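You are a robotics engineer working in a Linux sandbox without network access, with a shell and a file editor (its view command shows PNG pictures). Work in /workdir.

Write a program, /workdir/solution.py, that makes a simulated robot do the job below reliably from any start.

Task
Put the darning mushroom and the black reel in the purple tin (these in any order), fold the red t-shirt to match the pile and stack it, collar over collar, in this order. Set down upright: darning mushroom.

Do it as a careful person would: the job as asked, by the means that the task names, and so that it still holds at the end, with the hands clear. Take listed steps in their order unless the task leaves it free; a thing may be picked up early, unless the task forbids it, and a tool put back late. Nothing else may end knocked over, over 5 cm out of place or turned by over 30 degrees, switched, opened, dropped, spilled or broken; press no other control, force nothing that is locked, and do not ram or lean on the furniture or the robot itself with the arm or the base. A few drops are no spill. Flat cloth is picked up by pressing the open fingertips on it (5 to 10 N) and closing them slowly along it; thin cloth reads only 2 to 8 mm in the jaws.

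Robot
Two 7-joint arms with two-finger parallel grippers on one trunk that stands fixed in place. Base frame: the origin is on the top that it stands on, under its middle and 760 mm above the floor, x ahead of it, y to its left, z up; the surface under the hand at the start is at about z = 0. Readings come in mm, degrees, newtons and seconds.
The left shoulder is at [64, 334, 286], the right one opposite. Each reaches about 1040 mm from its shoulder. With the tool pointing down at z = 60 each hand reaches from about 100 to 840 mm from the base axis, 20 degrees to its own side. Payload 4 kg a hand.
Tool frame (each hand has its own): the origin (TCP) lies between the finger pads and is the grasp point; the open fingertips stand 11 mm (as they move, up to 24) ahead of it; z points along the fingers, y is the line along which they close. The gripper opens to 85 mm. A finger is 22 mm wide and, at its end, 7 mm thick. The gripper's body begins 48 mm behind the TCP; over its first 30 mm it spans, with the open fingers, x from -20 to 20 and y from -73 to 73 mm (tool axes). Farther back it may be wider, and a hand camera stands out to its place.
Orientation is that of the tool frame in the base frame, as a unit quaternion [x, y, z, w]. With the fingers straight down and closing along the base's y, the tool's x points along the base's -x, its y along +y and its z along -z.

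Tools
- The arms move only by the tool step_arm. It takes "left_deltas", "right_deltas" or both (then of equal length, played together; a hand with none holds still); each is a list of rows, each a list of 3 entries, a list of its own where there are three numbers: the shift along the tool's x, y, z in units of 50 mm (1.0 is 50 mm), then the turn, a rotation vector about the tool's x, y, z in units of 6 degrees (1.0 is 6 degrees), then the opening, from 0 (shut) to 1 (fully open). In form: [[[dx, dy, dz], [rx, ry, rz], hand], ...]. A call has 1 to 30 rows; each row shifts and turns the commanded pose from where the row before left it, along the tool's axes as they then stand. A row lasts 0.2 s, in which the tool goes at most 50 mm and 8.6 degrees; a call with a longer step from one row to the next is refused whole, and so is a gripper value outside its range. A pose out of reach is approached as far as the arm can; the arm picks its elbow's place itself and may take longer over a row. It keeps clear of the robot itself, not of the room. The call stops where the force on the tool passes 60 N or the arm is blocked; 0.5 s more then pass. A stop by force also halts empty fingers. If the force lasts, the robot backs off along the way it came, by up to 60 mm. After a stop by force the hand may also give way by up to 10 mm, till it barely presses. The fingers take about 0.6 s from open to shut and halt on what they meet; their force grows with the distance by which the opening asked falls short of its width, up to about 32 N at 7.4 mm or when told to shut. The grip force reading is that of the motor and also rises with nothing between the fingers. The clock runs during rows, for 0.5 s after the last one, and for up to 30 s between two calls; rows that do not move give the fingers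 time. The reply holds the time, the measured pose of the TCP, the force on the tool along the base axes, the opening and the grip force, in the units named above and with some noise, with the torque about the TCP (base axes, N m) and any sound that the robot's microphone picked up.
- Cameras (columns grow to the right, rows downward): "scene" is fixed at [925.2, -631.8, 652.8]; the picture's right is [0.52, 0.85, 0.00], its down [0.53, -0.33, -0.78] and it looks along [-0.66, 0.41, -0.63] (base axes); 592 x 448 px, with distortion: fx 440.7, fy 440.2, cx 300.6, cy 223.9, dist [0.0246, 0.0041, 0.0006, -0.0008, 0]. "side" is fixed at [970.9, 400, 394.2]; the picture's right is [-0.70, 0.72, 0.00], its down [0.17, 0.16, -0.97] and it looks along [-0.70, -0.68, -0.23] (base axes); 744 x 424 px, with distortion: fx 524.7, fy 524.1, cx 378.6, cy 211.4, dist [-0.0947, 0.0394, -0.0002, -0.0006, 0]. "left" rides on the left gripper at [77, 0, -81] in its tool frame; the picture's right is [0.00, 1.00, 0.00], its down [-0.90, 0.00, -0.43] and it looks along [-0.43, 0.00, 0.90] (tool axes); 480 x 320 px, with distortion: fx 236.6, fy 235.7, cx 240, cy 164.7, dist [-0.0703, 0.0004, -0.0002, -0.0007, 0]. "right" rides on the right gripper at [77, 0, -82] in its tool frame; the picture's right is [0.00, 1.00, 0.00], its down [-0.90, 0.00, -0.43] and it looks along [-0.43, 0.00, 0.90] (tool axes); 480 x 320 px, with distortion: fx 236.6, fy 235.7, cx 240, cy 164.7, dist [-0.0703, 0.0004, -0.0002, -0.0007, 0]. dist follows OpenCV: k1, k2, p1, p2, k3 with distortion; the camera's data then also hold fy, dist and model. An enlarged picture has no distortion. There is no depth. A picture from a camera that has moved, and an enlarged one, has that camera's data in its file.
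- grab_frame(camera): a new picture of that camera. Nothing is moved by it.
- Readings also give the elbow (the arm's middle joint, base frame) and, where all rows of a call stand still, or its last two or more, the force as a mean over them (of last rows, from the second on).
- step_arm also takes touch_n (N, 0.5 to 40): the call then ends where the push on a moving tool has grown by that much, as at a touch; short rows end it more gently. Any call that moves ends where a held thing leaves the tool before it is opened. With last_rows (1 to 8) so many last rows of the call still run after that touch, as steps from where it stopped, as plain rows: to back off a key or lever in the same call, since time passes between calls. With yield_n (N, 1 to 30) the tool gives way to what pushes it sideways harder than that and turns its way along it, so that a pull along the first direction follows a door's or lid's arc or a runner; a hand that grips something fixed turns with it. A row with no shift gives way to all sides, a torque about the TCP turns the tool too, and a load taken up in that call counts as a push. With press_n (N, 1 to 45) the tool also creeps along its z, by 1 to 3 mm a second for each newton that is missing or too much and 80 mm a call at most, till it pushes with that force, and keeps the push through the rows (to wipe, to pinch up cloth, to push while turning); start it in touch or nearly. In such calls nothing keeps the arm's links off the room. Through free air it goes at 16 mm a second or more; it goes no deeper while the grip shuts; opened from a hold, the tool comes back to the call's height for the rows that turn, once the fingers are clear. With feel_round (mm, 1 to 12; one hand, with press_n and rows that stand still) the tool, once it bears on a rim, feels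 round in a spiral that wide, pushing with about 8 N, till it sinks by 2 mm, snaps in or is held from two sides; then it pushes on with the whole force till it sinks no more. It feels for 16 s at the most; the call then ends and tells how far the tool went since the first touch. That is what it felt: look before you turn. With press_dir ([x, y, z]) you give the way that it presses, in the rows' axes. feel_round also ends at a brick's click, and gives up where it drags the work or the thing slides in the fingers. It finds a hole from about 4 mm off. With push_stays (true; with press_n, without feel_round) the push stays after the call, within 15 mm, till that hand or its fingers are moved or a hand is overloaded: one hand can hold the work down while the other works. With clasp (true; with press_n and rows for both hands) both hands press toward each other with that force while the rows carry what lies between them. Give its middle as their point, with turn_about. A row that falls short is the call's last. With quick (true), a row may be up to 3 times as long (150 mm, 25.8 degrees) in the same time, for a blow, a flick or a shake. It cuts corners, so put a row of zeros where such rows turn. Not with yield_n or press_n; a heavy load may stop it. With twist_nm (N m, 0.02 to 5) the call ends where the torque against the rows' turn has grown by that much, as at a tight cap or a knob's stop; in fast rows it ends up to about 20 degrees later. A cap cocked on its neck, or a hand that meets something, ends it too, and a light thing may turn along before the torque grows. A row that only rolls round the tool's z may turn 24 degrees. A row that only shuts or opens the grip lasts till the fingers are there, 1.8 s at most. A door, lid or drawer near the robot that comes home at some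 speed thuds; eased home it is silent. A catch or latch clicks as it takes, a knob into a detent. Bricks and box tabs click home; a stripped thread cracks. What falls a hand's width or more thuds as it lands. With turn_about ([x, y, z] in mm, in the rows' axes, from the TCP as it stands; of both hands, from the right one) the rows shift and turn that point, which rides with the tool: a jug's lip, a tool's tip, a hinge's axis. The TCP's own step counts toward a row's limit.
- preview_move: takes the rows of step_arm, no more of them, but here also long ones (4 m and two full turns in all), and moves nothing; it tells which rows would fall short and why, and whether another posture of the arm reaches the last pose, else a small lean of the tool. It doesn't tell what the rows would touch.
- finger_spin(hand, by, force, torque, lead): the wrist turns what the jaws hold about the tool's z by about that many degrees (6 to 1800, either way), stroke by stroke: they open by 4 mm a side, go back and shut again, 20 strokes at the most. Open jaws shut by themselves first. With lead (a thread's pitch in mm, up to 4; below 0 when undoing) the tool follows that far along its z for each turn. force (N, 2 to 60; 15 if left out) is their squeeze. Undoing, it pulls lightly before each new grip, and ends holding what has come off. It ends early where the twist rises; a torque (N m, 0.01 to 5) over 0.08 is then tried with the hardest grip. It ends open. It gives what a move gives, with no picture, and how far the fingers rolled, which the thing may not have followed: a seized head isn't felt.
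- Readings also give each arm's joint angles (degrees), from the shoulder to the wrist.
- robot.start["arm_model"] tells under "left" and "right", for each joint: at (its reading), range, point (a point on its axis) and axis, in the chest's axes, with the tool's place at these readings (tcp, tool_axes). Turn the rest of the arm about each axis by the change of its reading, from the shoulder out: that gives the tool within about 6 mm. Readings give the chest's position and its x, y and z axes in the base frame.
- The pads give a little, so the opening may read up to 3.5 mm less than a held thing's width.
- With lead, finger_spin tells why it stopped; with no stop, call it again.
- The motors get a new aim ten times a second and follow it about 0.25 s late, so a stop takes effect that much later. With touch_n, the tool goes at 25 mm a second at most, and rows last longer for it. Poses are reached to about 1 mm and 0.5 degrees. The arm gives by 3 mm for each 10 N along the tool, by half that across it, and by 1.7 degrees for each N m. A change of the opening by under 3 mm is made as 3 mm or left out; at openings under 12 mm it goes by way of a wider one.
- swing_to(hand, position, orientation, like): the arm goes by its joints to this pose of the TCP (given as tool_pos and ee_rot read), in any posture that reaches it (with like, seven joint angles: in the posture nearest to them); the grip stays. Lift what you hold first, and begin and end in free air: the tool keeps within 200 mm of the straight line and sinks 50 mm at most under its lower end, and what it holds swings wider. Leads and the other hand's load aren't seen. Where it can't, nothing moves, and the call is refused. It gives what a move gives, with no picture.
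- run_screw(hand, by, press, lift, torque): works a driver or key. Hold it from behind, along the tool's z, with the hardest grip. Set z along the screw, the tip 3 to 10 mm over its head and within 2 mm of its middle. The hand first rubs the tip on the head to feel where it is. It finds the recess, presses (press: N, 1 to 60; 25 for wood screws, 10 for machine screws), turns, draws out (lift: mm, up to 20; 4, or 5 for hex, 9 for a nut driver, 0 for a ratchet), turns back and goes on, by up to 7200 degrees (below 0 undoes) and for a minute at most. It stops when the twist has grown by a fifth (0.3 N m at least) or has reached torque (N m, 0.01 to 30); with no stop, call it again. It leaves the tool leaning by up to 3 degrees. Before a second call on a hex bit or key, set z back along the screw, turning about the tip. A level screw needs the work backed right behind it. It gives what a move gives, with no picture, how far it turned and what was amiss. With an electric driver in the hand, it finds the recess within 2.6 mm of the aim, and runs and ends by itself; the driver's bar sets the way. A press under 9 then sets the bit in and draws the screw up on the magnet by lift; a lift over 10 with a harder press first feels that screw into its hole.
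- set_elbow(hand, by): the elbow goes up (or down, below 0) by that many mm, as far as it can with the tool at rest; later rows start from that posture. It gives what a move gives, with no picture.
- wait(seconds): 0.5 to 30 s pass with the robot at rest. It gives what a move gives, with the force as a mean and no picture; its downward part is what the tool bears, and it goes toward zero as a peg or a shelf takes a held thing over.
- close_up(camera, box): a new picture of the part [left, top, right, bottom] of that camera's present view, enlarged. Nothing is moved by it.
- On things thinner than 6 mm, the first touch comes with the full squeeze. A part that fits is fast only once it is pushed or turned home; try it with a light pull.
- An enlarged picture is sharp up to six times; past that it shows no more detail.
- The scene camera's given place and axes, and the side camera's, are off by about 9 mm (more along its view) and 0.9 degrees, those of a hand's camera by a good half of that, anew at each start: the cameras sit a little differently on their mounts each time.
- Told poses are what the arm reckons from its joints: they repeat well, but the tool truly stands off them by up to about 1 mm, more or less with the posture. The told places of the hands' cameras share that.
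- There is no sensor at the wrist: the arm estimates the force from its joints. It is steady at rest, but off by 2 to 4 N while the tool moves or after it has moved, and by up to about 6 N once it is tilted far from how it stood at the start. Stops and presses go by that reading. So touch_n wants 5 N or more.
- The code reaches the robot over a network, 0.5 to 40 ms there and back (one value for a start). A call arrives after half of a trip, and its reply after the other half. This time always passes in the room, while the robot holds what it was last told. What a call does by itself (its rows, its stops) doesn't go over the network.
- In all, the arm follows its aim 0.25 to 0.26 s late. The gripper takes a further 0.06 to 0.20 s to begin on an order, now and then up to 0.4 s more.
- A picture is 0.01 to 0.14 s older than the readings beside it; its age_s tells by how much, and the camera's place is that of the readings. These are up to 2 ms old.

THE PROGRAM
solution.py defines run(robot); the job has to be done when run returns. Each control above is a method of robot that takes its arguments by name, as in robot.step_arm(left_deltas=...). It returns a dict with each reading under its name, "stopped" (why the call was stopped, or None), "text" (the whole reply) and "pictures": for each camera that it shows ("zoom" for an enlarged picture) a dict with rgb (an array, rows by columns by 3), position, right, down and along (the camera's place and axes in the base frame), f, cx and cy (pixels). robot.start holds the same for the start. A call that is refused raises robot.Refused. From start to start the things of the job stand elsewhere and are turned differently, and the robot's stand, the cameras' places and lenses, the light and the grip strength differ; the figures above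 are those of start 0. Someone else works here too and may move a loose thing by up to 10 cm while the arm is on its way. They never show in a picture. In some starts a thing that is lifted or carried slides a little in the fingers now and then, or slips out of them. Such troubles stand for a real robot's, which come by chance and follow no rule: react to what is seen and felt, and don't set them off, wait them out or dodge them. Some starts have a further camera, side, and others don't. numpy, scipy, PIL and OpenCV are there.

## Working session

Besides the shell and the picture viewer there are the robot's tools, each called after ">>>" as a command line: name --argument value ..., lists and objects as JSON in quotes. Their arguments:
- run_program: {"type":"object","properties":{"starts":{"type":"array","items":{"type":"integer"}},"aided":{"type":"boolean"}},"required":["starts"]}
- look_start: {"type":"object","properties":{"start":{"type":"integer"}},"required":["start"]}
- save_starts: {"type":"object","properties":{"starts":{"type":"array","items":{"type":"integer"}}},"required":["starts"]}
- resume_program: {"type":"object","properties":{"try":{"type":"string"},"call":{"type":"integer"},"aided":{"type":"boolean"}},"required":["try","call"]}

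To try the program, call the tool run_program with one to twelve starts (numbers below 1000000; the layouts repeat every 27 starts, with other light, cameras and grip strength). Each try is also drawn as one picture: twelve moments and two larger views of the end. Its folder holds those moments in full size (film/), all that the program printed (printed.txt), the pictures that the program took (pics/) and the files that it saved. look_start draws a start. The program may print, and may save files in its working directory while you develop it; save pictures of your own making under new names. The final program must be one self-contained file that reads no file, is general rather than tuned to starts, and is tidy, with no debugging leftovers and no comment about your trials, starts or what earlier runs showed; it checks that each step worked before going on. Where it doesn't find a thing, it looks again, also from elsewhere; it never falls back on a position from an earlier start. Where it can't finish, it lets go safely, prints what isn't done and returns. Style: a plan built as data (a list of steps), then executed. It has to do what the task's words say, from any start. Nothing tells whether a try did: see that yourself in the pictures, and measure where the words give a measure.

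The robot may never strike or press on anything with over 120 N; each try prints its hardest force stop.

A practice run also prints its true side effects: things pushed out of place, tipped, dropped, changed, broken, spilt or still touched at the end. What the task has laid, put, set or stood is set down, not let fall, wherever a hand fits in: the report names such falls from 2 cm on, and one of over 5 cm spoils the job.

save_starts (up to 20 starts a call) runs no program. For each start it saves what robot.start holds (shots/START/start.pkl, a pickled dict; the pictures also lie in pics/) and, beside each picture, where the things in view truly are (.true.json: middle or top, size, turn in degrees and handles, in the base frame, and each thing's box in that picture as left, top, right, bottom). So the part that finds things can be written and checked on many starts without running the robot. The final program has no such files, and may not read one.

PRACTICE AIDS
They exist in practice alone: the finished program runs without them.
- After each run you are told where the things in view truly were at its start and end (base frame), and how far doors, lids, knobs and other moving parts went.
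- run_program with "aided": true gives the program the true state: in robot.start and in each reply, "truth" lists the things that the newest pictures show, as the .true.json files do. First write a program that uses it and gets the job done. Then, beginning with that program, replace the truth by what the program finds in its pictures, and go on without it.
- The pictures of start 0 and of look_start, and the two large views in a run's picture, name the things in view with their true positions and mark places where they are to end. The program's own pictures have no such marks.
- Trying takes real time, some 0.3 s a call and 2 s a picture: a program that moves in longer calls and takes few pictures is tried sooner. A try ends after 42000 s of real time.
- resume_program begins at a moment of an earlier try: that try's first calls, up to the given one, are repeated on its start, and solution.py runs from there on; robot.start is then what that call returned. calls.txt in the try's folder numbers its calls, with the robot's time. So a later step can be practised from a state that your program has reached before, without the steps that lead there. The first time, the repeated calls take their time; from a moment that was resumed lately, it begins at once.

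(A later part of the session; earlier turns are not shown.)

```bash
cd /workdir; cat src/c_sight.py src/d_shirt.py
```

```text
# ---------------------------------------------------------------- sight

class View:
    """A picture with its camera; `hidden` marks the pixels that the robot itself covers."""

    def __init__(self, picture, gains=1.0):
        self.rgb = (picture["rgb"] * gains).astype(np.float32)
        self.position = np.array(picture["position"], float)
        self.axes = np.array([picture[name] for name in ("right", "down", "along")], float)
        self.focal = np.array([picture["f"], picture.get("fy", picture["f"])], float)
        self.centre = np.array([picture["cx"], picture["cy"]], float)
        self.lens = np.array(picture.get("dist") if picture.get("dist") is not None else np.zeros(5), float)
        self.hidden = np.zeros(self.rgb.shape[:2], np.uint8)

    def project(self, points):
        """Pixels of points, far outside the picture for those that the lens does not see."""
        local = (points - self.position) @ self.axes.T
        depth = np.maximum(local[..., 2], 1.0)
        x, y = local[..., 0] / depth, local[..., 1] / depth
        square = np.minimum(x * x + y * y, 2.5)
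        k1, k2, p1, p2, k3 = self.lens
        scale = 1 + square * (k1 + square * (k2 + square * k3))
        bent = np.stack([x * scale + 2 * p1 * x * y + p2 * (square + 2 * x * x),
                         y * scale + p1 * (square + 2 * y * y) + 2 * p2 * x * y], -1)
        return (bent * self.focal + self.centre).clip(-4000, 4000)

    def hide_balls(self, balls, radii):
        height, width = self.hidden.shape
        pixels = np.stack(np.meshgrid(np.arange(1.5, width, 4), np.arange(1.5, height, 4)), -1)
        matrix = np.array([[self.focal[0], 0, self.centre[0]], [0, self.focal[1], self.centre[1]], [0, 0, 1]])
        flat = cv2.undistortPoints(pixels.reshape(-1, 1, 2), matrix, self.lens)[:, 0]
        offsets = balls - self.position
        along = (unit(np.c_[flat, np.ones(len(flat))] @ self.axes) @ offsets.T).clip(0)
        covered = (dot(offsets, offsets) - along ** 2 < radii ** 2).any(1).reshape(pixels.shape[:2])
        self.hidden |= cv2.resize(covered.astype(np.uint8), (width, height), interpolation=cv2.INTER_NEAREST)

    def hide_fingers(self, pose):
        half, tip = pose[GAP] / 2, finger_length(pose[GAP])
        for side in (1, -1):
            corners = np.array([(x * width, side * y, z) for x in (1, -1) for width, y, z in (
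                (14, half - 3, tip + 4), (14, half + 12, tip + 4), (15, half - 3, tip - 42),
                (17, half + 24, tip - 36), (22, 0, -52), (22, 76, -45), (22, 76, -75), (22, 0, -75))])
            pixels = self.project(tcp_of(pose) + corners @ axes_of(pose).T)
            cv2.fillConvexPoly(self.hidden, cv2.convexHull(pixels.astype(np.int32)), 1)

    def from_above(self, sheet, z):
        """The picture laid on the level z, and where that level is in sight."""
        pixels = self.project(np.dstack([sheet.points, np.full(sheet.points.shape[:2], z)])).astype(np.float32)
        seen = cv2.remap(1 - self.hidden, pixels, None, cv2.INTER_NEAREST, borderValue=0) > 0
        return cv2.remap(self.rgb, pixels, None, cv2.INTER_LINEAR, borderMode=cv2.BORDER_REPLICATE), seen


def tints(rgb):
    """Log ratios red to green and green to blue, and the brightness."""
    smooth = cv2.GaussianBlur(rgb.astype(np.float32), (0, 0), 0.8) + 3
    log = np.log(smooth)
    return log[..., 0] - log[..., 1], log[..., 1] - log[..., 2], smooth.max(-1)


def between(value, low, high):
    return (value > low) & (value < high)


def white_gains(rgb):
    """Gains for red, green and blue that make the greyish parts of a picture grey."""
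    warm, yellow, bright = tints(rgb)
    greyish = between(warm, -0.16, 0.2) & between(yellow, -0.16, 0.24) & (bright > 45)
    return np.exp([-np.median(warm[greyish]), 0, np.median(yellow[greyish])]) if greyish.any() else 1.0


def is_red(rgb):
    warm, yellow, bright = tints(rgb)
    return (warm > 0.48) & between(yellow, -0.2, 0.46) & (bright > 24)


def is_purple(rgb):
    warm, yellow, _ = tints(rgb)
    return (warm > 0.15) & (yellow < -0.45)


def is_yellow(rgb):
    warm, yellow, bright = tints(rgb)
    return between(warm, -0.02, 0.25) & between(yellow, 0.5, 1.15) & (bright > 0.55 * np.median(bright))


def is_pale_wood(rgb):
    warm, yellow, bright = tints(rgb)
    return between(warm, 0.12, 0.42) & between(yellow, 0.1, 0.46) & (bright > 25)


def table_tops(rgb):
    """Masks of the two kinds of table top: brown wood and plain grey."""
    warm, yellow, bright = tints(rgb)
    wood = between(warm, 0.26, 0.8) & (yellow > 0.62)
    return wood, between(warm, -0.1, 0.22) & between(yellow, -0.12, 0.36) & (bright > 0.45 * np.median(bright))


def largest(mask):
    labels, count = ndimage.label(mask)
    return labels == 1 + np.bincount(labels.ravel())[1:].argmax() if count else mask


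def disc(radius):
    return cv2.getStructuringElement(cv2.MORPH_ELLIPSE, (2 * int(radius) + 1,) * 2)


def opened(mask, radius):
    return cv2.morphologyEx(mask.astype(np.uint8), cv2.MORPH_OPEN, disc(radius)) > 0


def closed(mask, radius):
    return cv2.morphologyEx(mask.astype(np.uint8), cv2.MORPH_CLOSE, disc(radius)) > 0


def silhouette(views, sheet, z, colour):
    """The largest shape of that colour on the level z; each view fills in what those before it do not see."""
    mask = np.zeros(sheet.points.shape[:2], bool)
    known = mask.copy()
    for view in views:
        rgb, seen = view.from_above(sheet, z)
        mask |= colour(rgb) & seen & ~known
        known |= seen
    return ndimage.binary_fill_holes(largest(opened(mask, 1))), known


def rectangle(sheet, mask):
    """The frame of the smallest rectangle round a mask, with its axis along the longer side, and its size."""
    centre, size, angle = cv2.minAreaRect(sheet.points[mask].astype(np.float32))
    return Frame(np.array(centre), toward(angle + 90 * (size[1] > size[0]))), np.array([max(size), min(size)])


def convex_hull(points):
    return cv2.convexHull(points.astype(np.float32))[:, 0]


def corners_of(frame, length, width):
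    return np.array([frame.at(u * length / 2, v * width / 2) for u, v in ((1, 1), (-1, 1), (-1, -1), (1, -1))])


def camera_offset(views, gaps, pose):
    """How far a hand's camera sits from its told place, in tool axes, by two views of the fingers at these gaps."""
    probes = np.array([
        (11, side * (gap / 2 + across), finger_length(gap) - back, inside)
        for gap in gaps for side in (1, -1) for inside in (1, -1) for place in (1, 2.5, 4, 5.5)
        for depth in (0.6, 1.7, 3.2) for across, back in ((place, inside * depth), (7 - inside * depth, place))])
    change = np.log(views[0].rgb + 12) - np.log(views[1].rgb + 12)
    change = cv2.GaussianBlur(change - np.median(change[:150], (0, 1)), (0, 0), 0.6)
    fingers, axes = cv2.GaussianBlur((norm(change) / 0.42).clip(0, 1), (0, 0), 0.7), axes_of(pose)

    def misfit(offset):
        pixels = views[0].project(tcp_of(pose) + (probes[:, :3] - offset[..., None, :]) @ axes.T)
        return -ndimage.map_coordinates(fingers, np.moveaxis(pixels[..., ::-1], -1, 0), order=1) @ probes[:, 3]

    offsets = np.array(list(itertools.product(np.arange(-22.5, 23, 1.5), repeat=3)))
    guess = offsets[np.concatenate([misfit(part) for part in np.array_split(offsets, 31)]).argmin()]
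    fit = optimize.minimize(misfit, guess, method="Nelder-Mead",
                            options={"initial_simplex": guess + np.r_[np.zeros((1, 3)), np.eye(3)], "xatol": 0.05})
    return fit.x if -fit.fun > 0.1 * len(probes) else np.zeros(3)


class Eyes:
    """Takes pictures, and brings a hand's camera to where it sees well."""

    def __init__(self, robot, arms):
        self.robot, self.arms, self.planner = robot, arms, arms.planner
        self.fixed = [camera for camera in robot.start["pictures"] if camera not in HANDS]
        self.gains = {camera: white_gains(picture["rgb"]) for camera, picture in robot.start["pictures"].items()}
        self.offsets, self.mounts = {hand: np.zeros(3) for hand in HANDS}, {}

    def calibrate(self):
        """Finds where each hand's camera sits by watching its own fingers close."""
        views, gaps = [], []
        for gap in (OPEN, 40):
            self.arms.shift(HANDS, gap=gap, rows=2)
            self.arms.shift(HANDS, gap=gap)
            views.append({hand: self.view(hand) for hand in HANDS})
            gaps.append({hand: self.arms.gap(hand) for hand in HANDS})
        for hand in HANDS:
            view, pose = views[1][hand], self.arms.now(hand)
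            offset = camera_offset([both[hand] for both in views], [both[hand] for both in gaps], pose)
            self.offsets[hand] += offset
            self.mounts[hand] = (view.position - pose[:3]) @ axes_of(pose) + offset, view.axes @ axes_of(pose)

    def view(self, camera):
        return self.prepared(camera, self.robot.grab_frame(camera=camera)["pictures"][camera])

    def close_up(self, camera, view, points):
        """An enlarged picture of the part of a view that holds these points."""
        pixels, size = view.project(points), np.array(view.rgb.shape[1::-1])
        half = np.clip((np.ptp(pixels, axis=0) / size).max(), 1 / 6, 0.98) * size / 2
        middle = np.clip((pixels.min(0) + pixels.max(0)) / 2, half, size - half)
        box = [int(value) for value in np.r_[middle - half, middle + half]]
        return self.prepared(camera, self.robot.close_up(camera=camera, box=box)["pictures"]["zoom"])

    def prepared(self, camera, picture):
        view = View(picture, self.gains[camera])
        if camera in HANDS:
            view.position += axes_of(self.arms.now(camera)) @ self.offsets[camera]
        for hand in HANDS:
            pose, first = self.arms.now(hand), len(HAND_BALLS) * (hand == camera)
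            view.hide_balls(self.planner.balls(hand, pose)[first:], RADII[first:])
            if hand == camera:
                view.hide_fingers(moved(pose, gap=self.arms.gap(hand)))
        return view

    def vantages(self, hand, points, heights):
        """For each yaw, the cost and the pose that sees these points best."""
        (mount, lens), centre, now = self.mounts[hand], points.mean(0), self.arms.pose[hand]
        rays = np.array([np.r_[radius * toward(angle), -height] for height in heights
                         for radius in (0, 60, 130, 210, 300) for angle in np.arange(0, 360, 30 if radius else 360)])
        leans = unit(rays[:, :2]) * np.degrees(np.arctan2(norm(rays[:, :2]), -rays[:, 2]))[:, None]
        for yaw in self.planner.bearing(hand, centre) + np.arange(-105, 106, 15):
            tilts = leans + 13 * toward(yaw)
            axes = tool_axes(yaw, tilts)
            aim = Aim(centre - rays - axes @ mount, yaw, max(now[GAP], 40), tilts, tilts)
            local = (points - centre + rays[:, None]) @ axes @ lens.T
            column, row = local[..., 0] / local[..., 2], local[..., 1] / local[..., 2]
            unseen = (np.abs(column) - 0.9).clip(0) + (-row - 0.62).clip(0) + (row - 0.14).clip(0)
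            _, balls, cost = self.planner.options(hand, aim)
            cost += over(200 - norm(balls[..., :2] - self.planner.shoulder[other_hand(hand)][:2]).min(1), 50)
            cost = (cost + 80 * unseen.mean(1) + (norm(leans) / 22) ** 2
                    - rays[:, 2] / 150 + norm(aim.point - now[:3]) / 900 + abs(yaw - now[YAW]) / 200)
            yield cost.min(), hand, aim.pose(tilts, cost.argmin())

    def overlook(self, points, heights):
        """Moves the better hand over these points; gives the hand and its view."""
        _, hand, pose = min((option for hand in HANDS for option in self.vantages(hand, points, heights)),
                            key=lambda option: option[0])
        camera = pose[:3] + axes_of(pose) @ self.mounts[hand][0]
        sight = np.concatenate([points + share * (camera - points) for share in np.arange(0.2, 1, 0.1)])
        with suppress(Shortfall):
            self.arms.travel({hand: pose}, sight=sight)
        return hand, self.view(hand)

    def search(self, colour, z, area):
        """The rough place of a coloured thing of about that area, from where the cameras are or from elsewhere."""
        sheet = Sheet((400, 0), 700, 5.0)
        places = itertools.product((350, 620), (0, -330, 330))
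        for view in itertools.chain(map(self.view, self.fixed[:1] + list(HANDS)), (
                self.overlook(at_level(ring(np.array(place), 200), 0), (560,))[1] for place in places)):
            mask = silhouette([view], sheet, z, colour)[0]
            if sheet.area(mask) > 0.35 * area:
                return sheet.points[mask].mean(0)
        raise Trouble("a thing of the job is nowhere to be seen")

    def inspect(self, colour, z, area, expected, heights=(360, 440, 520, 600)):
        """The whole shape of a coloured thing from above: the hand that saw it, its view, the raster and the mask."""
        for attempt in range(4):
            centre = (expected.min(0) + expected.max(0)) / 2
            hand, view = self.overlook(at_level(expected + (30 + 15 * attempt) * unit(expected - centre), z), heights)
            sheet = Sheet(centre, 440, 2.0)
            mask, known = silhouette([view], sheet, z, colour)
            if sheet.area(mask) < 0.3 * area:
                expected = ring(self.search(colour, z, area), 150)
            elif attempt == 3 or known[ndimage.binary_dilation(mask, iterations=4)].all():
                return hand, view, sheet, mask
            else:
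                outline = sheet.outline(mask)
                expected = outline[::len(outline) // 14]
        raise Trouble("a thing of the job is nowhere to be seen")


def at_level(points, z):
    return np.c_[points, np.full(len(points), z)]


def ring(centre, radius, count=10):
    return centre + radius * toward(np.arange(count) * 360 / count)


# ---------------------------------------------------------------- the shirt

def mirrored(half):
    half = np.array(half, float)
    return np.r_[half, half[::-1] * [1, -1]]


# Landmarks of one half of the flat shirt: along it from the hem, and across from its middle.
HEM, ARMPIT, CUFF_FOOT, CUFF_TOP = (0, 158), (266, 160), (256, 200), (335, 248)
SHOULDER, NECK, NAPE = (392, 165), (440, 54), (423, 0)
PATTERN = mirrored([HEM, ARMPIT, CUFF_FOOT, CUFF_TOP, SHOULDER, NECK, (426, 28), NAPE])
TUCKED_PATTERN = mirrored([(22, 150), (266, 154), (266, 182), (355, 186), (384, 160), (434, 54), (420, 28)])
PATTERN_SHEET = Sheet((200, 0), 520, 2.0)
SHIRT_AREA = PATTERN_SHEET.area(PATTERN_SHEET.fill(PATTERN))
SHIRT_MIDDLE = np.array([230.0, 0.0])
CORNERS = {(name, side): np.array(place, float) * [1, side]
           for name, place in (("hem", HEM), ("cuff", CUFF_TOP)) for side in (1, -1)}
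CORNER_INWARD = {(name, side): unit(way) * [1, side]
                 for name, way in (("hem", (1, -1)), ("cuff", (-0.1, -1))) for side in (1, -1)}


class Lie:
    """A way for the shirt to lie: flat, or with all that is beyond a fold turned in, and its sleeves out or tucked."""

    def __init__(self, fold=None, side=1):
        sheet, self.folded = PATTERN_SHEET, fold is not None
        beyond = np.full(sheet.points.shape[:2], -np.inf)
        if self.folded:
            start, end = np.array(fold, float)
            beyond = Frame(start, unit(end - start)).local(sheet.points * [1, side])[..., 1]
        most, least = sheet.fill(PATTERN) & (beyond < 10), sheet.fill(TUCKED_PATTERN) & (beyond < -10)
        self.errors = np.maximum(sheet.distance(most), -sheet.distance(least)).clip(0, 30)
        self.middle = sheet.points[most].mean(0)
        self.corners = [corner for corner, place in CORNERS.items() if sheet.read(beyond, place) < 45]

    def misfit(self, frame, points):
        return PATTERN_SHEET.read(self.errors, frame.local(points)).mean(-1) + 0.5 * self.folded


SHOULDER_FOLDS = [((along, 200), (along, -200)) for along in (320, 350, 385)]
SLANTING_FOLDS = [((0, -150), (325, 225)), ((0, -150), (190, 160)), ((0, 165), (430, 95))]
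LIES = [Lie()] + [Lie(fold) for fold in SHOULDER_FOLDS] + [Lie(fold, side) for fold in SLANTING_FOLDS for side in (1, -1)]


@dataclass
class Tip:
    """A place on the cloth's outline; `share` is how much of the ground around it is cloth."""
    point: np.ndarray
    inward: np.ndarray
    share: float


class Cloth:
    """The shirt as seen from above."""

    def __init__(self, sheet, mask, rgb):
        self.sheet, self.mask, self.rgb = sheet, mask, rgb
        self.points = sheet.points[mask]
        self.centre = self.points.mean(0)
        self.outline = sheet.outline(mask)
        self.spread = sheet.area(mask) / SHIRT_AREA
        self.distances = sheet.distance(mask)

    def distance(self, points):
        return self.sheet.read(self.distances, points)

    def tip_at(self, point, radius=35.0):
        around = self.points[norm(self.points - point) < radius]
        return Tip(point, unit(around.mean(0) - point), len(around) * self.sheet.step ** 2 / (np.pi * radius ** 2))

    def tips(self):
        """The corners of the outline, the sharpest first."""
        around = disc(35 / self.sheet.step).astype(np.float32)
        share = self.sheet.read(cv2.filter2D(self.mask.astype(np.float32), -1, around / around.sum()), self.outline)
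        tips = []
        for index in np.argsort(share):
            if (share[index] < 0.45 or not tips) and all(norm(self.outline[index] - tip.point) > 45 for tip in tips):
                tips.append(self.tip_at(self.outline[index]))
        return tips

    def fit(self, lie):
        """The misfit and the frame with which that lie explains the outline best."""
        points = self.outline[::max(1, len(self.outline) // 140)]

        def misfit(middle, angle):
            return lie.misfit(Frame(Frame(middle[..., None, :], toward(angle)).at(*-lie.middle), toward(angle)), points)

        middles = self.centre + list(itertools.product(np.arange(-24.0, 25, 8), repeat=2))
        angles = np.arange(0.0, 360, 5)
        costs = np.array([misfit(middles, angle) for angle in angles])
        guesses = [np.r_[middles[costs[k].argmin()], angles[k]] for k in np.argsort(costs.min(1))[:2]]
        best = min((optimize.minimize(lambda p: misfit(p[:2], p[2]), guess, method="Nelder-Mead", options={
            "initial_simplex": guess + np.r_[np.zeros((1, 3)), np.diag([6.0, 6.0, 2.0])], "xatol": 0.3, "fatol": 1e-2})
            for guess in guesses), key=lambda fit: fit.fun)
        return best.fun, Frame(Frame(best.x[:2], toward(best.x[2])).at(*-lie.middle), toward(best.x[2]))

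    def recognise(self):
        """The lie that explains the outline best and its frame, or None for both."""
        fits = [(*self.fit(lie), lie) for lie in LIES] if self.spread > 0.5 else []
        misfit, frame, lie = min(fits, key=lambda fit: fit[0], default=(np.inf, None, None))
        return (lie, frame) if misfit < 9.5 else (None, None)

    def corners(self, lie, frame):
        """The tips that lie where the shirt has its corners."""
        found, tips = {}, self.tips()
        for corner in lie.corners:
            place, inward = frame.at(*CORNERS[corner]), frame.turned(CORNER_INWARD[corner])
            near = [tip for tip in tips if norm(tip.point - place) < 62 and tip.inward @ inward > 0.5]
            if near:
                found[corner] = min(near, key=lambda tip: norm(tip.point - place) + 200 * tip.share)
        return found

    def ridges(self):
        """The share of the cloth that is lighter or darker than its surroundings."""
        light, inside = np.log(self.rgb.sum(-1) + 9), (self.distances < -4).astype(np.float32)
        fine, coarse = (cv2.GaussianBlur(light * inside, (0, 0), blur)
                        / cv2.GaussianBlur(inside, (0, 0), blur).clip(1e-3) for blur in (2, 15))
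        return (np.abs(fine - coarse)[self.distances < -12] > 0.08).mean()

    def roughness(self, frame):
        """Under 1 for a shirt that lies flat and smooth in this frame."""
        errors = PATTERN_SHEET.read(LIES[0].errors, frame.local(self.outline))
        return max(errors.mean() / 2, np.percentile(errors, 96) / 13, self.ridges() / 0.24)

    def extent(self, frame):
        """The least and the greatest place that the cloth covers along and across a frame."""
        return np.percentile(frame.local(self.outline), [1, 99], axis=0)


def neckline(view, nape, z, colour):
    """How clearly a close view shows the seam of a front neckline behind this frame, which points out of the neck."""
    sheet = Sheet(nape.at(-35), 130, 1.0)
    rgb, seen = view.from_above(sheet, z)
    light = cv2.GaussianBlur(np.log(rgb.sum(-1) + 9), (0, 0), 1.1)
    inside = sheet.distance(ndimage.binary_fill_holes(closed(colour(rgb), 3)) & seen) < -22

    def shifted(image, by):
        return cv2.warpAffine(image, np.c_[np.eye(2), -by[::-1]], image.shape, borderMode=cv2.BORDER_REPLICATE)

    normals, seams = toward(heading(-nape.axis) + np.arange(-50, 51, 25)), []
    for normal in normals:
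        smooth = np.mean([shifted(light, along * left_of(normal)) for along in np.arange(-9, 10, 1.5)], 0)
        seam = np.minimum(shifted(smooth, 5 * normal), shifted(smooth, -5 * normal)) - smooth
        seams.append(ndimage.maximum_filter(seam * inside, 7))
    near = norm(sheet.points - nape.at(-50)) < 42
    arcs = ([shifted(seam, radius * (normal + nape.axis)) for seam, normal in zip(seams, normals)]
            for radius in (38, 46, 55, 66))
    return max(np.sort(arc, 0)[1][near].max() for arc in arcs)
```

```bash
cd /workdir; cat src/e_tin.py src/f_desk.py
```

```text
# ---------------------------------------------------------------- the tin

BOARD_TOP, TIN_FLOOR, TIN_RIM, TIN_SIZE = 9.0, 13.0, 45.0, np.array([150.0, 100.0])
MATCH, SLOT, HOVER = 0.58, 31.0, 47.0
MUSHROOM_PROFILE = ((0, 26), (6, 27), (15, 10), (64, 11))
REEL_RINGS = ((0, 2, 4, 5, 6.5, 9.5, 11.5, 12.5), (-0.7, -0.55, 0.9, 0.6, -0.3, -0.3, 0.8, 0.85))


def find_mushroom(view, near, radius, base):
    """Its place, by the outline that it has in this view when it stands, and the match from 0 to 1."""
    sheet, patch, place = Sheet(near, radius + 70, 1.5), Sheet((0, 0), 120, 1.5), near
    rgb, seen = view.from_above(sheet, base)
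    evidence = opened(is_pale_wood(rgb) & seen, 3).astype(np.float32)
    for reach in (radius, 15):
        eye = view.position - np.r_[place, base]
        rims = [(ring(np.zeros(2), r, 16) * eye[2] - eye[:2] * h) / (eye[2] - h) for h, r in MUSHROOM_PROFILE]
        solid = np.any([patch.fill(convex_hull(np.r_[a, b])) for a, b in zip(rims, rims[1:])], 0)
        around = between(patch.distance(solid), 4, 15)
        score = cv2.filter2D(evidence, -1, (solid / solid.sum() - 2 * around / around.sum()).astype(np.float32))
        score[norm(sheet.points - place) > reach] = -1
        place = sheet.points[score > score.max() - 0.02].mean(0)
    return place, score.max()


def find_reel(view, near, radius, base):
    """Its place, by the light and dark rings on its top, and the match from 0 to 1."""
    sheet, radii = Sheet(near, radius + 15, 0.75), norm(Sheet((0, 0), 12.75, 0.75).points)
    rgb, seen = view.from_above(sheet, base + 40)
    light, (warm, yellow, _) = np.log(rgb.sum(-1) + 9), tints(rgb)
    weights = (radii < 12.5) / np.maximum(radii, 2)
    weights /= weights.sum()
    rings = np.interp(radii, *REEL_RINGS)
    rings -= (weights * rings).sum()

    def mean(image, factor=1.0):
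        return cv2.filter2D(image.astype(np.float32), -1, (weights * factor).astype(np.float32))

    score = mean(light, rings) / np.sqrt((mean(light ** 2) - mean(light) ** 2 + 0.01) * (weights * rings ** 2).sum())
    score[(norm(sheet.points - near) > radius) | (mean(seen) < 0.6) | (mean(np.hypot(warm, yellow)) > 0.35)] = 0
    return sheet.points.reshape(-1, 2)[score.argmax()], score.max()


@dataclass(frozen=True)
class Thing:
    """A round thing that stands upright; its profile lists (height, radius) from the foot up."""
    name: str
    find: object
    profile: tuple
    grip_height: float
    grip_width: float

    def obstacles(self, place, base):
        return [(place, radius, base + height) for height, radius in self.profile[1:]]


MUSHROOM = Thing("darning mushroom", find_mushroom, MUSHROOM_PROFILE, 50, 21)
REEL = Thing("black reel", find_reel, ((0, 13), (40, 13)), 33, 25)


class Tin:
    """Puts things into the purple tin."""

    def __init__(self, eyes):
        self.eyes, self.arms, self.planner = eyes, eyes.arms, eyes.planner
        self.frame = Frame(eyes.search(is_purple, TIN_RIM, TIN_SIZE.prod()), np.array([1.0, 0.0]))
        self.places = {}

    def level(self, place):
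        return TIN_FLOOR if (np.abs(self.frame.local(place)) < TIN_SIZE / 2 - 8).all() else BOARD_TOP

    def track(self, view):
        """Fits the tin's rim to a view that may show only a part of it; tells whether it shows enough."""
        sheet = Sheet(self.frame.origin, 220, 2.0)
        rgb, seen = view.from_above(sheet, TIN_RIM)
        purple = is_purple(rgb) & seen
        if sheet.area(purple) < 0.09 * TIN_SIZE.prod():
            return False
        outside = seen & ~ndimage.binary_fill_holes(purple) & ~is_pale_wood(rgb)
        evidence, patch, fits = (purple - 0.5 * outside).astype(np.float32), Sheet((0, 0), 120, 2.0), []
        eye = view.position - np.r_[self.frame.origin, BOARD_TOP]
        for angle in heading(self.frame.axis) + np.arange(-90, 90, 3):
            rim = corners_of(Frame(np.zeros(2), toward(angle)), *TIN_SIZE)
            foot = 0.96 * rim + (eye[:2] - rim) * (TIN_RIM - BOARD_TOP) / eye[2]
            solid = patch.fill(convex_hull(np.r_[rim, foot]))
            score = cv2.filter2D(evidence, -1, solid.astype(np.float32))
            score -= 3 * norm(sheet.points - self.frame.origin).clip(0, 60)
            fits.append((score.max(), Frame(sheet.points[score > score.max() - 3].mean(0), toward(angle))))
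        self.frame = max(fits, key=lambda fit: fit[0])[1]
        return True

    def locate(self, thing, view, near, radius):
        """Notes the thing's place if this view shows it standing; tells whether it does."""
        place, match = thing.find(view, near, radius, self.level(near))
        if match > MATCH:
            self.places[thing] = thing.find(view, place, 15, self.level(place))[0]
        return match > MATCH

    def look_closely(self, thing, hand, view, others=()):
        """Enlarges the likeliest part of a view, and then the other parts, till one shows the thing."""
        spots = [thing.find(view, self.frame.origin, 290, BOARD_TOP)[0], *others]
        return any(self.locate(thing, self.eyes.close_up(hand, view, at_level(ring(spot, 100), BOARD_TOP)), spot, 150)
                   for spot in spots)

    def look_for(self, thing):
        """Finds the tin and a thing in or around it, from above and then from other sides."""
        for shift in np.r_[np.zeros((1, 2)), ring(np.zeros(2), 150, 4)]:
            centre = (self.places.get(thing, self.frame.origin) + self.frame.origin) / 2 + shift
            hand, view = self.eyes.overlook(at_level(ring(centre, 180), BOARD_TOP), (420, 480))
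            if not self.track(view):
                self.frame = Frame(self.eyes.search(is_purple, TIN_RIM, TIN_SIZE.prod()), self.frame.axis)
            elif self.look_closely(thing, hand, view, ring(self.frame.origin, 140, 5)):
                self.look_closely(REEL if thing == MUSHROOM else MUSHROOM, hand, view)
                return
        raise Trouble(f"the {thing.name} is not to be seen standing")

    def target(self, thing):
        """Its half of the tin, or the half that the other thing leaves free."""
        inside = [place for other, place in self.places.items() if other != thing and self.level(place) == TIN_FLOOR]
        halves = [self.frame.at(way * SLOT) for way in (1, -1)]
        if inside:
            return max(halves, key=lambda half: norm(half - inside[0]))
        return min(halves, key=lambda half: self.planner.reach_of_either(half))

    def grasp_options(self, hand, thing, place, base, yaw, leans):
        """Costs of holding the thing there with the hand leaning about its closing line, and the aim."""
        tilts = leans[:, None] * toward(yaw)
        axes = tool_axes(yaw, tilts)
        centre = np.r_[place, base + thing.grip_height]
        aim = Aim(centre + FINGERTIP * axes[..., 2], yaw, thing.grip_width + 28, tilts=tilts)
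        half = aim.gap / 2
        fingers = centre + np.array([(x, side * y, z) for x in (-13, 13) for side in (1, -1) for y, z in (
            (half + 7, 22), (half + 12, 0), (half + 24, -20), (66, -45), (73, -70))]) @ axes.transpose(0, 2, 1)
        rim = corners_of(self.frame, *TIN_SIZE)
        obstacles = [(a + share * (b - a), 4, TIN_RIM) for a, b in zip(rim, np.roll(rim, 1, 0))
                     for share in np.arange(0, 1, 0.1)]
        for other, spot in self.places.items():
            obstacles += other.obstacles(spot, self.level(spot)) if other != thing else []
        room = np.min([np.hypot((norm(fingers[..., :2] - spot) - radius).clip(0), (fingers[..., 2] - top).clip(0))
                       for spot, radius, top in obstacles], (0, 2))
        raised = replace(aim, point=aim.point + [0, 0, 70])
        return (np.maximum(self.planner.options(hand, aim)[2], self.planner.options(hand, raised)[2])
                + over(14 - room, 6)), aim

    def plan(self, thing, hands):
        """The hand and its poses for taking the thing and for setting it down, with the same lean."""
        leans, best = np.arange(-48.0, 49, 6), None
        place, target = self.places[thing], self.target(thing)
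        for hand in hands:
            yaws = self.planner.bearing(hand, place) + np.arange(-150, 151, 15)
            picks = [self.grasp_options(hand, thing, place, self.level(place), yaw, leans) for yaw in yaws]
            puts = [self.grasp_options(hand, thing, target, TIN_FLOOR, yaw, leans) for yaw in yaws]
            for (pick_cost, pick), (put_cost, put) in itertools.product(picks, puts):
                cost = (pick_cost + put_cost + abs(put.yaw - pick.yaw) / 120
                        + abs(pick.yaw - self.arms.pose[hand][YAW]) / 300)
                if best is None or cost.min() < best[0]:
                    best = cost.min(), hand, *(aim.pose(aim.tilts, cost.argmin()) for aim in (pick, put))
        if best[0] > 4 * FEASIBLE:
            raise Trouble(f"no hand can get at the {thing.name}")
        return best[1:]

    def approach(self, thing):
        """Hovers just over the thing until a last look finds it under the fingers."""
        for _ in range(3):
            planned = self.places[thing]
            hand, pick, put = self.plan(thing, HANDS)
            self.arms.travel({hand: moved(pick, up=HOVER)}, later=[{hand: pick}, {hand: put}])
            if not self.locate(thing, self.eyes.view(hand), planned, 70):
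                break
            if norm(self.places[thing] - planned) < 18:
                return hand, moved(pick, self.places[thing] - planned), put
        raise Trouble(f"the {thing.name} is not where it was seen")

    def check_hold(self, hand, thing):
        if abs(self.arms.gap(hand) - thing.grip_width) > 8:
            raise Trouble(f"the {thing.name} is not in the fingers")

    def is_stowed(self, thing):
        return thing in self.places and self.level(self.places[thing]) == TIN_FLOOR

    def pick_up(self, thing, hand, pick):
        arms = self.arms
        arms.move({hand: moved(pick, up=HOVER)}, {hand: moved(pick, up=12)}, {hand: pick}, step=25)
        if abs(arms.gap(hand) - pick[GAP]) > 3 or norm(arms.force(hand)) > 15:
            arms.shift([hand], up=HOVER + 20)
            raise Trouble(f"a finger has met the {thing.name}")
        arms.shift([hand], gap=thing.grip_width + 6)
        arms.shift([hand], gap=0)
        self.check_hold(hand, thing)

    def retrack(self, hand, higher):
        """Finds the tin again from the carrying hand, if need be from a higher pose."""
        if not self.track(self.eyes.view(hand)):
            self.arms.carry([{hand: higher}])
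            if not self.track(self.eyes.view(hand)):
                raise Trouble("the tin is out of sight")

    def set_down(self, thing, hand, put):
        """Carries the held thing low over the rim and stands it on the floor of the tin, wherever that now is."""
        arms, target, clear = self.arms, self.target(thing), TIN_RIM + 14 - TIN_FLOOR
        arms.move({hand: moved(arms.pose[hand], up=clear + 4)}, {hand: moved(put, up=clear)}, step=22)
        touches = []
        for inward in (0.0, 0.25, 0.5):
            self.check_hold(hand, thing)
            self.retrack(hand, moved(put, up=clear + 130))
            place = moved(put, self.target(thing) + inward * (self.frame.origin - self.target(thing)) - target)
            arms.move({hand: moved(place, up=clear)}, step=15)
            arms.move({hand: moved(place, up=-14)}, step=3, touch_n=5)
            touches.append(arms.pose[hand][2] - put[2])
            if touches[-1] < 7 or len(touches) == 3 or len(touches) == 2 and np.ptp(touches) < 2.5:
                break
            arms.move({hand: moved(place, up=clear)}, step=22)
        arms.shift([hand], gap=thing.grip_width + 14, rows=3)
        arms.shift([hand], up=90, step=25)

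    def stow(self, thing):
        self.look_for(thing)
        if not self.is_stowed(thing):
            hand, pick, put = self.approach(thing)
            self.pick_up(thing, hand, pick)
            self.set_down(thing, hand, moved(put, gap=0))
            if not self.locate(thing, self.eyes.view(hand), self.target(thing), 40):
                self.look_for(thing)
        if not self.is_stowed(thing):
            raise Trouble(f"the {thing.name} is not seen standing in the tin")


# ---------------------------------------------------------------- the desk

PILE_TOP, PILE_EDGE, PILE_AREA = 51.0, 42.0, 40000.0
WORK_DEPTH, TALL_HEIGHT = 595.0, 220.0


class Desk:
    """The pile, with its axis from collar to bottom edge, and the free part of the table beside it."""

    def __init__(self, eyes, tin):
        self.eyes, self.tin = eyes, tin
        self.pile = self.pile_size = None
        self.shirt_place = eyes.search(is_red, 20, 0.2 * SHIRT_AREA)
        views = [self.find_pile(ring(eyes.search(is_yellow, PILE_TOP, PILE_AREA), 160))]
        across = self.pile.local(self.shirt_place)[1]
        for along in (-40, -290):
            strip = corners_of(Frame(self.pile.at(along, across), self.pile.axis), 330, 660)
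            views.append(eyes.overlook(at_level(strip, 0), (520, 600))[1])
        self.sheet = Sheet(self.pile.at(-150, across), 800, 4.0)
        free = self.free_ground(views)
        self.clearances = self.sheet.distance(~free & (self.overhang(self.sheet.points) < -10))
        self.places = self.sheet.points[::6, ::6][free[::6, ::6]]

    def find_pile(self, expected):
        hand, view, sheet, mask = self.eyes.inspect(is_yellow, PILE_EDGE, PILE_AREA, expected)
        frame, size = rectangle(sheet, opened(mask, 3))
        if not 0.75 < size.prod() / PILE_AREA < 1.3:
            raise Trouble("the pile is not seen clearly")
        close = self.eyes.close_up(hand, view, at_level(corners_of(frame, *size + 30), PILE_TOP))
        ends = [neckline(close, Frame(frame.at(way * (size[0] / 2 - 14)), way * frame.axis), PILE_TOP, is_yellow)
                for way in (1, -1)]
        self.pile, self.pile_size = Frame(frame.origin, frame.axis * np.sign(ends[1] - ends[0])), size
        return view

    def overhang(self, points):
        """How far points lie beyond the table, which is trusted only as far out as the pile's board reaches."""
        return dot(points - self.pile.origin, self.pile.axis) - (self.pile_size[0] / 2 + 28)

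    def free_ground(self, views):
        sheet = self.sheet
        wood, plain, shirt = (np.zeros(sheet.points.shape[:2], bool) for _ in range(3))
        for view in views:
            rgb, seen = view.from_above(sheet, 0)
            for mask, match in zip((wood, plain, shirt), (*table_tops(rgb), is_red(rgb))):
                mask |= match & seen
        shirt = sheet.distance(largest(opened(shirt, 2))) < 25
        blocked = sheet.fill(corners_of(self.pile, *self.pile_size + 36)) | (self.overhang(sheet.points) > 0)
        blocked |= sheet.distance(sheet.fill(corners_of(self.tin.frame, *TIN_SIZE))) < 28
        for centre, radius, _ in self.eyes.planner.columns:
            blocked |= norm(sheet.points - centre) < radius + 5
        plain = largest(opened(closed(plain, 1) & ~blocked, 3) | shirt)
        free = closed(opened(wood, 1) | plain, 3) & ~blocked
        labels = ndimage.label(~free)[0]
        specks = (np.bincount(labels.ravel()) * sheet.step ** 2 < 700)[labels]
        return largest(opened(free | specks, 12))

    def heights(self, points):
        """How high the things at these places may be; at the back of the desk they may be tall."""
        clearance, at_back = self.sheet.read(self.clearances, points), self.overhang(points) < -WORK_DEPTH
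        return np.where(at_back & (clearance < 75), TALL_HEIGHT, CLUTTER_HEIGHT * (clearance < 25))

    def level(self, point):
        return PILE_TOP * (np.abs(self.pile.local(point)) < self.pile_size / 2 + 5).all()

    def crowding(self, points, overhang=0.0):
        """A cost for cloth at these places."""
        return over(24 - self.sheet.read(self.clearances, points), 14) + over(self.overhang(points) - overhang, 12)
```

```bash
cd /workdir; cat src/g_cloth.py
```

```text
# ---------------------------------------------------------------- handling cloth

INSET, LAYER, HELD_GAP, PINCH_HOVER = 24.0, 1.7, 0.5, 70.0
LEANS = np.arange(-54.0, 55, 6)


@dataclass
class Hold:
    """A pinch at an edge: the inner finger comes down on the spot and the outer one sweeps the edge up to it."""
    spot: np.ndarray
    inward: np.ndarray
    layers: int = 2
    ground: float = 0.0
    leeway: float = 35.0
    inset: float = INSET

    @property
    def gap(self):
        return self.inset + 16

    def variants(self):
        """The hold itself and turned about its spot, each with a cost."""
        return [(2.0 * abs(way), replace(self, inward=toward(heading(self.inward) + way * self.leeway)))
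                for way in (0, 1, -1)]

    def aim(self, yaw):
        extra, side, lean = LAYER * (self.layers - 2), left_of(self.inward), np.radians(LEANS)
        tilts = LEANS[:, None] * side + np.degrees(np.arcsin(extra / self.gap)) * self.inward
        height = (self.ground - 0.5 + extra / 2 + 10 * np.abs(np.sin(lean))
                  - (FINGERTIP - finger_length(self.gap)) * np.cos(lean))
        place = self.spot - self.gap / 2 * self.inward + (10 * np.cos(lean) * (5 * lean).clip(-1, 1))[:, None] * side
        return Aim(np.c_[place, height], yaw, self.gap, tilts=tilts)

    def shut(self, pose):
        """The pose in which the jaws have closed on the inner finger."""
        rise = FINGERTIP - finger_length(self.gap) + 0.5 + LAYER * (self.layers - 2) / 2
        return moved(pose, (self.gap / 2 - 2) * self.inward, rise, 0)


def landing_aim(point, yaw):
    """An aim for letting go, with no finger lower than the point and little lean along the closing line."""
    ahead, sideways = (grid.ravel()[:, None] for grid in np.meshgrid(LEANS, np.arange(-24.0, 25, 8)))
    rise = 10 * np.abs(np.sin(np.radians(ahead))) + 15 * np.abs(np.sin(np.radians(sideways)))
    return Aim(point + rise * [0, 0, 1], yaw, tilts=ahead * toward(yaw) + sideways * toward(yaw + 90),
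               extra=(sideways[:, 0] / 12) ** 2)


@dataclass
class Move:
    """Pinch, carry along a course of ({hand: point}, turn), and let go with a stroke that lays the edge flat."""
    holds: dict
    course: list
    stroke: np.ndarray
    outcome: np.ndarray = None
    span: float = 0.0
    cost: float = 0.0
    face: int = 1
    yaws: dict = None
    pinches: dict = None
    path: list = None

    def key(self):
        return id(self.course), tuple(self.yaws.values())


def laying_profile(depth):
    """Places along and above the ground through which cloth of that depth is lowered so that it trails."""
    return (depth + 75, depth + 36), (depth - 25, depth - 20), (depth / 2, depth / 2), (50, 48), (0, 10)


def laying_course(holds, span, frame, side, depth, level=0.0):
    """Lifts the cloth till it hangs, and lowers it while moving, so that it trails along the frame's axis."""
    spots, profile = {hand: hold.spot for hand, hold in holds.items()}, laying_profile(depth)
    across = {hand: side * span / 2 * (1 if hand == "left" else -1) for hand in holds}
    if len(holds) == 2:
        turn = wrap(heading(side * left_of(frame.axis)) - heading(spots["left"] - spots["right"]))
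    else:
        turn = wrap(heading(frame.axis) - heading(*(hold.inward for hold in holds.values())))
    course = [({hand: np.r_[frame.at(along, across[hand]), level + height] for hand in holds}, turn)
              for along, height in profile]
    middle, top = np.mean(list(spots.values()), 0), frame.at(profile[0][0])
    lift = Frame(middle + 0.3 * (top - middle), toward(heading(side * left_of(frame.axis)) - 0.7 * turn))
    height = depth + level + 30 if level else 0.85 * depth
    return [({hand: np.r_[lift.at(side * across[hand]), height] for hand in holds}, 0.3 * turn)] + course


def folding_course(holds, landings, rest):
    """Arcs over which the held edges turn over to their landing places and come to rest at that height."""
    course = []
    for angle in np.radians([35, 70, 110, 145, 180]):
        share, points = (1 - np.cos(angle)) / 2, {}
        for hand, hold in holds.items():
            way = landings[hand] - hold.spot
            points[hand] = np.r_[hold.spot + share * way, 4 + share * (rest - 4) + (6 + 0.35 * norm(way)) * np.sin(angle)]
        course.append((points, 0.0))
    return course


class ClothHands:
    """Plans and makes moves with cloth in one hand or both."""

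    def __init__(self, eyes):
        self.eyes, self.arms, self.planner = eyes, eyes.arms, eyes.planner
        self.thicknesses = []

    def grips(self, hand, hold):
        """The best few ways for a hand to take this hold, with its camera on either side: cost, hold and yaw."""
        grips, bearing = [], self.planner.bearing(hand, hold.spot)
        for side in (90, -90):
            options = []
            for cost, variant in hold.variants():
                yaw = bearing + wrap(heading(variant.inward) + side - bearing)
                options.append((cost + self.planner.fit({hand: variant.aim(yaw)})[1], cost, variant, yaw))
            grips += sorted(options, key=lambda option: option[0])[:2]
        grips.sort(key=lambda grip: grip[0])
        return [grip[1:] for grip in grips if grip[0] < grips[0][0] + 4 * FEASIBLE]

    def stage(self, points, yaws, stroke=None):
        """Poses for one stage of a course, with the hands turned to these yaws as far as they can, and the cost."""
        aims, twist = {}, 0.0
        for hand, point in points.items():
            bearing = self.planner.bearing(hand, point)
            yaw = np.clip(yaws[hand], bearing - 130, bearing + 130)
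            twist += ((yaw - yaws[hand]) / 25) ** 2 * (len(points) - 0.97)
            aims[hand] = Aim(point, yaw)
            if stroke is not None:
                before, after = (landing_aim(point + share * np.r_[stroke, 0], yaw) for share in (0, 1))
                costs = [self.planner.options(hand, aim)[2] for aim in (before, after)]
                aims[hand] = replace(before, extra=before.extra + (costs[1] - costs[0]).clip(0))
        poses, cost = self.planner.fit(aims)
        return poses, cost + twist

    def trace(self, move, bound=np.inf):
        """Poses along a move's course and their worst cost; gives up once that passes the bound."""
        path, worst = [], 0.0
        for points, turn in reversed(move.course):
            if worst < bound:
                yaws = {hand: yaw + turn for hand, yaw in move.yaws.items()}
                poses, cost = self.stage(points, yaws, None if path else move.stroke)
                path, worst = [poses] + path, max(worst, cost)
        return path, worst

    def plan(self, move, bound, barred):
        """The move with the cheapest hand poses filled in, or None if it costs more than the bound."""
        best = None
        for grips in itertools.product(*(self.grips(hand, hold) for hand, hold in move.holds.items())):
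            costs, holds, yaws = (dict(zip(move.holds, values)) for values in zip(*grips))
            pinches, cost = self.planner.fit({hand: hold.aim(yaws[hand]) for hand, hold in holds.items()})
            option = replace(move, holds=holds, yaws=yaws, pinches=pinches, cost=move.cost + cost + sum(costs.values()))
            if option.key() not in barred:
                path, worst = self.trace(option, bound - option.cost)
                if option.cost + worst < bound:
                    bound = option.cost + worst
                    best = replace(option, cost=bound, path=path)
        return best

    def choose(self, moves, limit=3 * FEASIBLE, barred=()):
        """The cheapest of these moves, or None if all of them cost more than the limit."""
        best = None
        for move in sorted(moves, key=lambda move: move.cost):
            bound = best.cost if best else limit
            if move.cost < bound:
                best = self.plan(move, bound, barred) or best
        return best

    def get_ready(self, move):
        """Brings the hands over the holds; tells whether the arms can make the whole move from there."""
        hover = {hand: moved(pose, up=PINCH_HOVER) for hand, pose in move.pinches.items()}
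        try:
            self.arms.travel(hover, [move.pinches] + move.path)
        except Shortfall:
            return False
        return self.arms.can_follow([move.pinches] + self.planner.ease({**self.arms.pose, **move.pinches}, move.path))

    def make(self, moves, cloth, limit):
        """Makes the cheapest of these moves that the arms can follow, and gives it; None if there is none."""
        moves, barred = list(moves), []
        while len(barred) < 5:
            move = self.choose(moves, limit, barred)
            if move is None:
                break
            if self.get_ready(move):
                self.perform(move, cloth)
                return move
            barred.append(move.key())
        return None

    def correction(self, hand, hold, cloth):
        """How far the edge lies from where it was seen before, by a close look from the hovering hand."""
        sheet = Sheet(hold.spot, 100, 1.0)
        rgb, seen = self.eyes.view(hand).from_above(sheet, hold.ground + 2 * hold.layers)
        red = opened(is_red(rgb), 1)
        nearest = ndimage.distance_transform_edt(~seen, return_distances=False, return_indices=True)
        distance = sheet.distance(red[tuple(nearest)])
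        edge = cloth.outline[norm(cloth.outline - (hold.spot - hold.inset * hold.inward)) < 38]
        shifts = np.array(list(itertools.product(np.arange(-24.0, 25), repeat=2)))
        misfit = np.abs(sheet.read(distance, edge + shifts[:, None])).clip(0, 10).mean(1) if len(edge) else 0
        shift = shifts[(misfit + 0.08 * norm(shifts)).argmin()]
        if sheet.read(distance, hold.spot + shift) > 2 or np.min(misfit) > 8.5:
            raise Trouble("the cloth is not where it was seen")
        return shift

    def check_holds(self, hands):
        if any(self.arms.gap(hand) < HELD_GAP for hand in hands):
            raise Trouble("the cloth is not in the fingers")

    def pinch(self, move, cloth):
        """Presses the open fingertips on the cloth and closes them along it; a hand that stays empty tries again."""
        arms, holds = self.arms, move.holds
        for least_force in (6, 10):
            poses = {hand: moved(move.pinches[hand], self.correction(hand, hold, cloth)) for hand, hold in holds.items()}
            arms.move({hand: moved(pose, up=PINCH_HOVER) for hand, pose in poses.items()})
            arms.come_down(poses)
            forces = {hand: arms.force(hand)[2] for hand in holds}
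            pressed = {hand: moved(arms.pose[hand], up=0.3 * (force - np.clip(force, least_force, 12)))
                       for hand, force in forces.items()}
            shut = {hand: hold.shut(pressed[hand]) for hand, hold in holds.items()}
            arms.move(pressed, *({hand: pose + share * (shut[hand] - pose) for hand, pose in pressed.items()}
                                 for share in np.arange(1, 6) / 5))
            holds = {hand: hold for hand, hold in holds.items() if arms.gap(hand) < HELD_GAP}
            if not holds:
                self.thicknesses = [arms.gap(hand) for hand in move.holds]
                return
            arms.move({hand: moved(poses[hand], up=PINCH_HOVER) for hand in holds})
        raise Trouble("the cloth does not come into the fingers")

    def stretch(self, span):
        """Raises the two holds and draws them apart to this span, or till the cloth is taut; gives the span."""
        arms = self.arms
        arms.carry([self.planner.fit({hand: Aim(pose[:3] + [0, 0, 90], pose[YAW], liked=pose[TILT])
                                      for hand, pose in arms.pose.items()})[0]])
        line = arms.pose["left"][:2] - arms.pose["right"][:2]
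        if span < norm(line) + 6:
            return norm(line)
        widening = unit(line) * (span - norm(line)) / 2
        slack = arms.move(self.planner.fit({
            hand: Aim(pose[:3] + np.r_[widening * way, 0], pose[YAW], liked=pose[TILT])
            for (hand, pose), way in zip(arms.pose.items(), (1, -1))})[0], step=5, touch_n=5)
        self.check_holds(HANDS)
        return norm(arms.pose["left"][:2] - arms.pose["right"][:2]) - (0 if slack else 10)

    def narrowed(self, move, span):
        """The path for a held line of another length, with the change shared as suits the arms best."""
        options = []
        for share in (0.5, 0.0, 1.0):
            course = []
            for points, turn in move.course:
                change = unit(points["right"] - points["left"]) * (move.span - span)
                course.append(({"left": points["left"] + share * change,
                                "right": points["right"] - (1 - share) * change}, turn))
            path, cost = self.trace(replace(move, course=course))
            options.append((cost + abs(share - 0.5) * abs(move.span - span) / 20, path))
        return min(options, key=lambda option: option[0])[1]

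    def perform(self, move, cloth):
        self.pinch(move, cloth)
        self.arms.carry(self.narrowed(move, self.stretch(move.span)) if move.span else move.path)
        self.check_holds(move.holds)
        self.let_go(move.holds, move.stroke)

    def let_go(self, hands, stroke):
        """Opens the jaws, tips the standing edge over with one finger and presses it down."""
        steps = ((0, 0, 18), (0, 0, 30), (0, 1, 30), (0.1, 4, 30), (0.4, 6, 30), (0.72, 2, 30), (0.95, -5, 30),
                 (1, -9, 30), (1, -9, 30), (1, 20, 30), (1, 66, 30))
        self.arms.move(*({hand: moved(self.arms.pose[hand], share * stroke, up, gap) for hand in hands}
                         for share, up, gap in steps))
```

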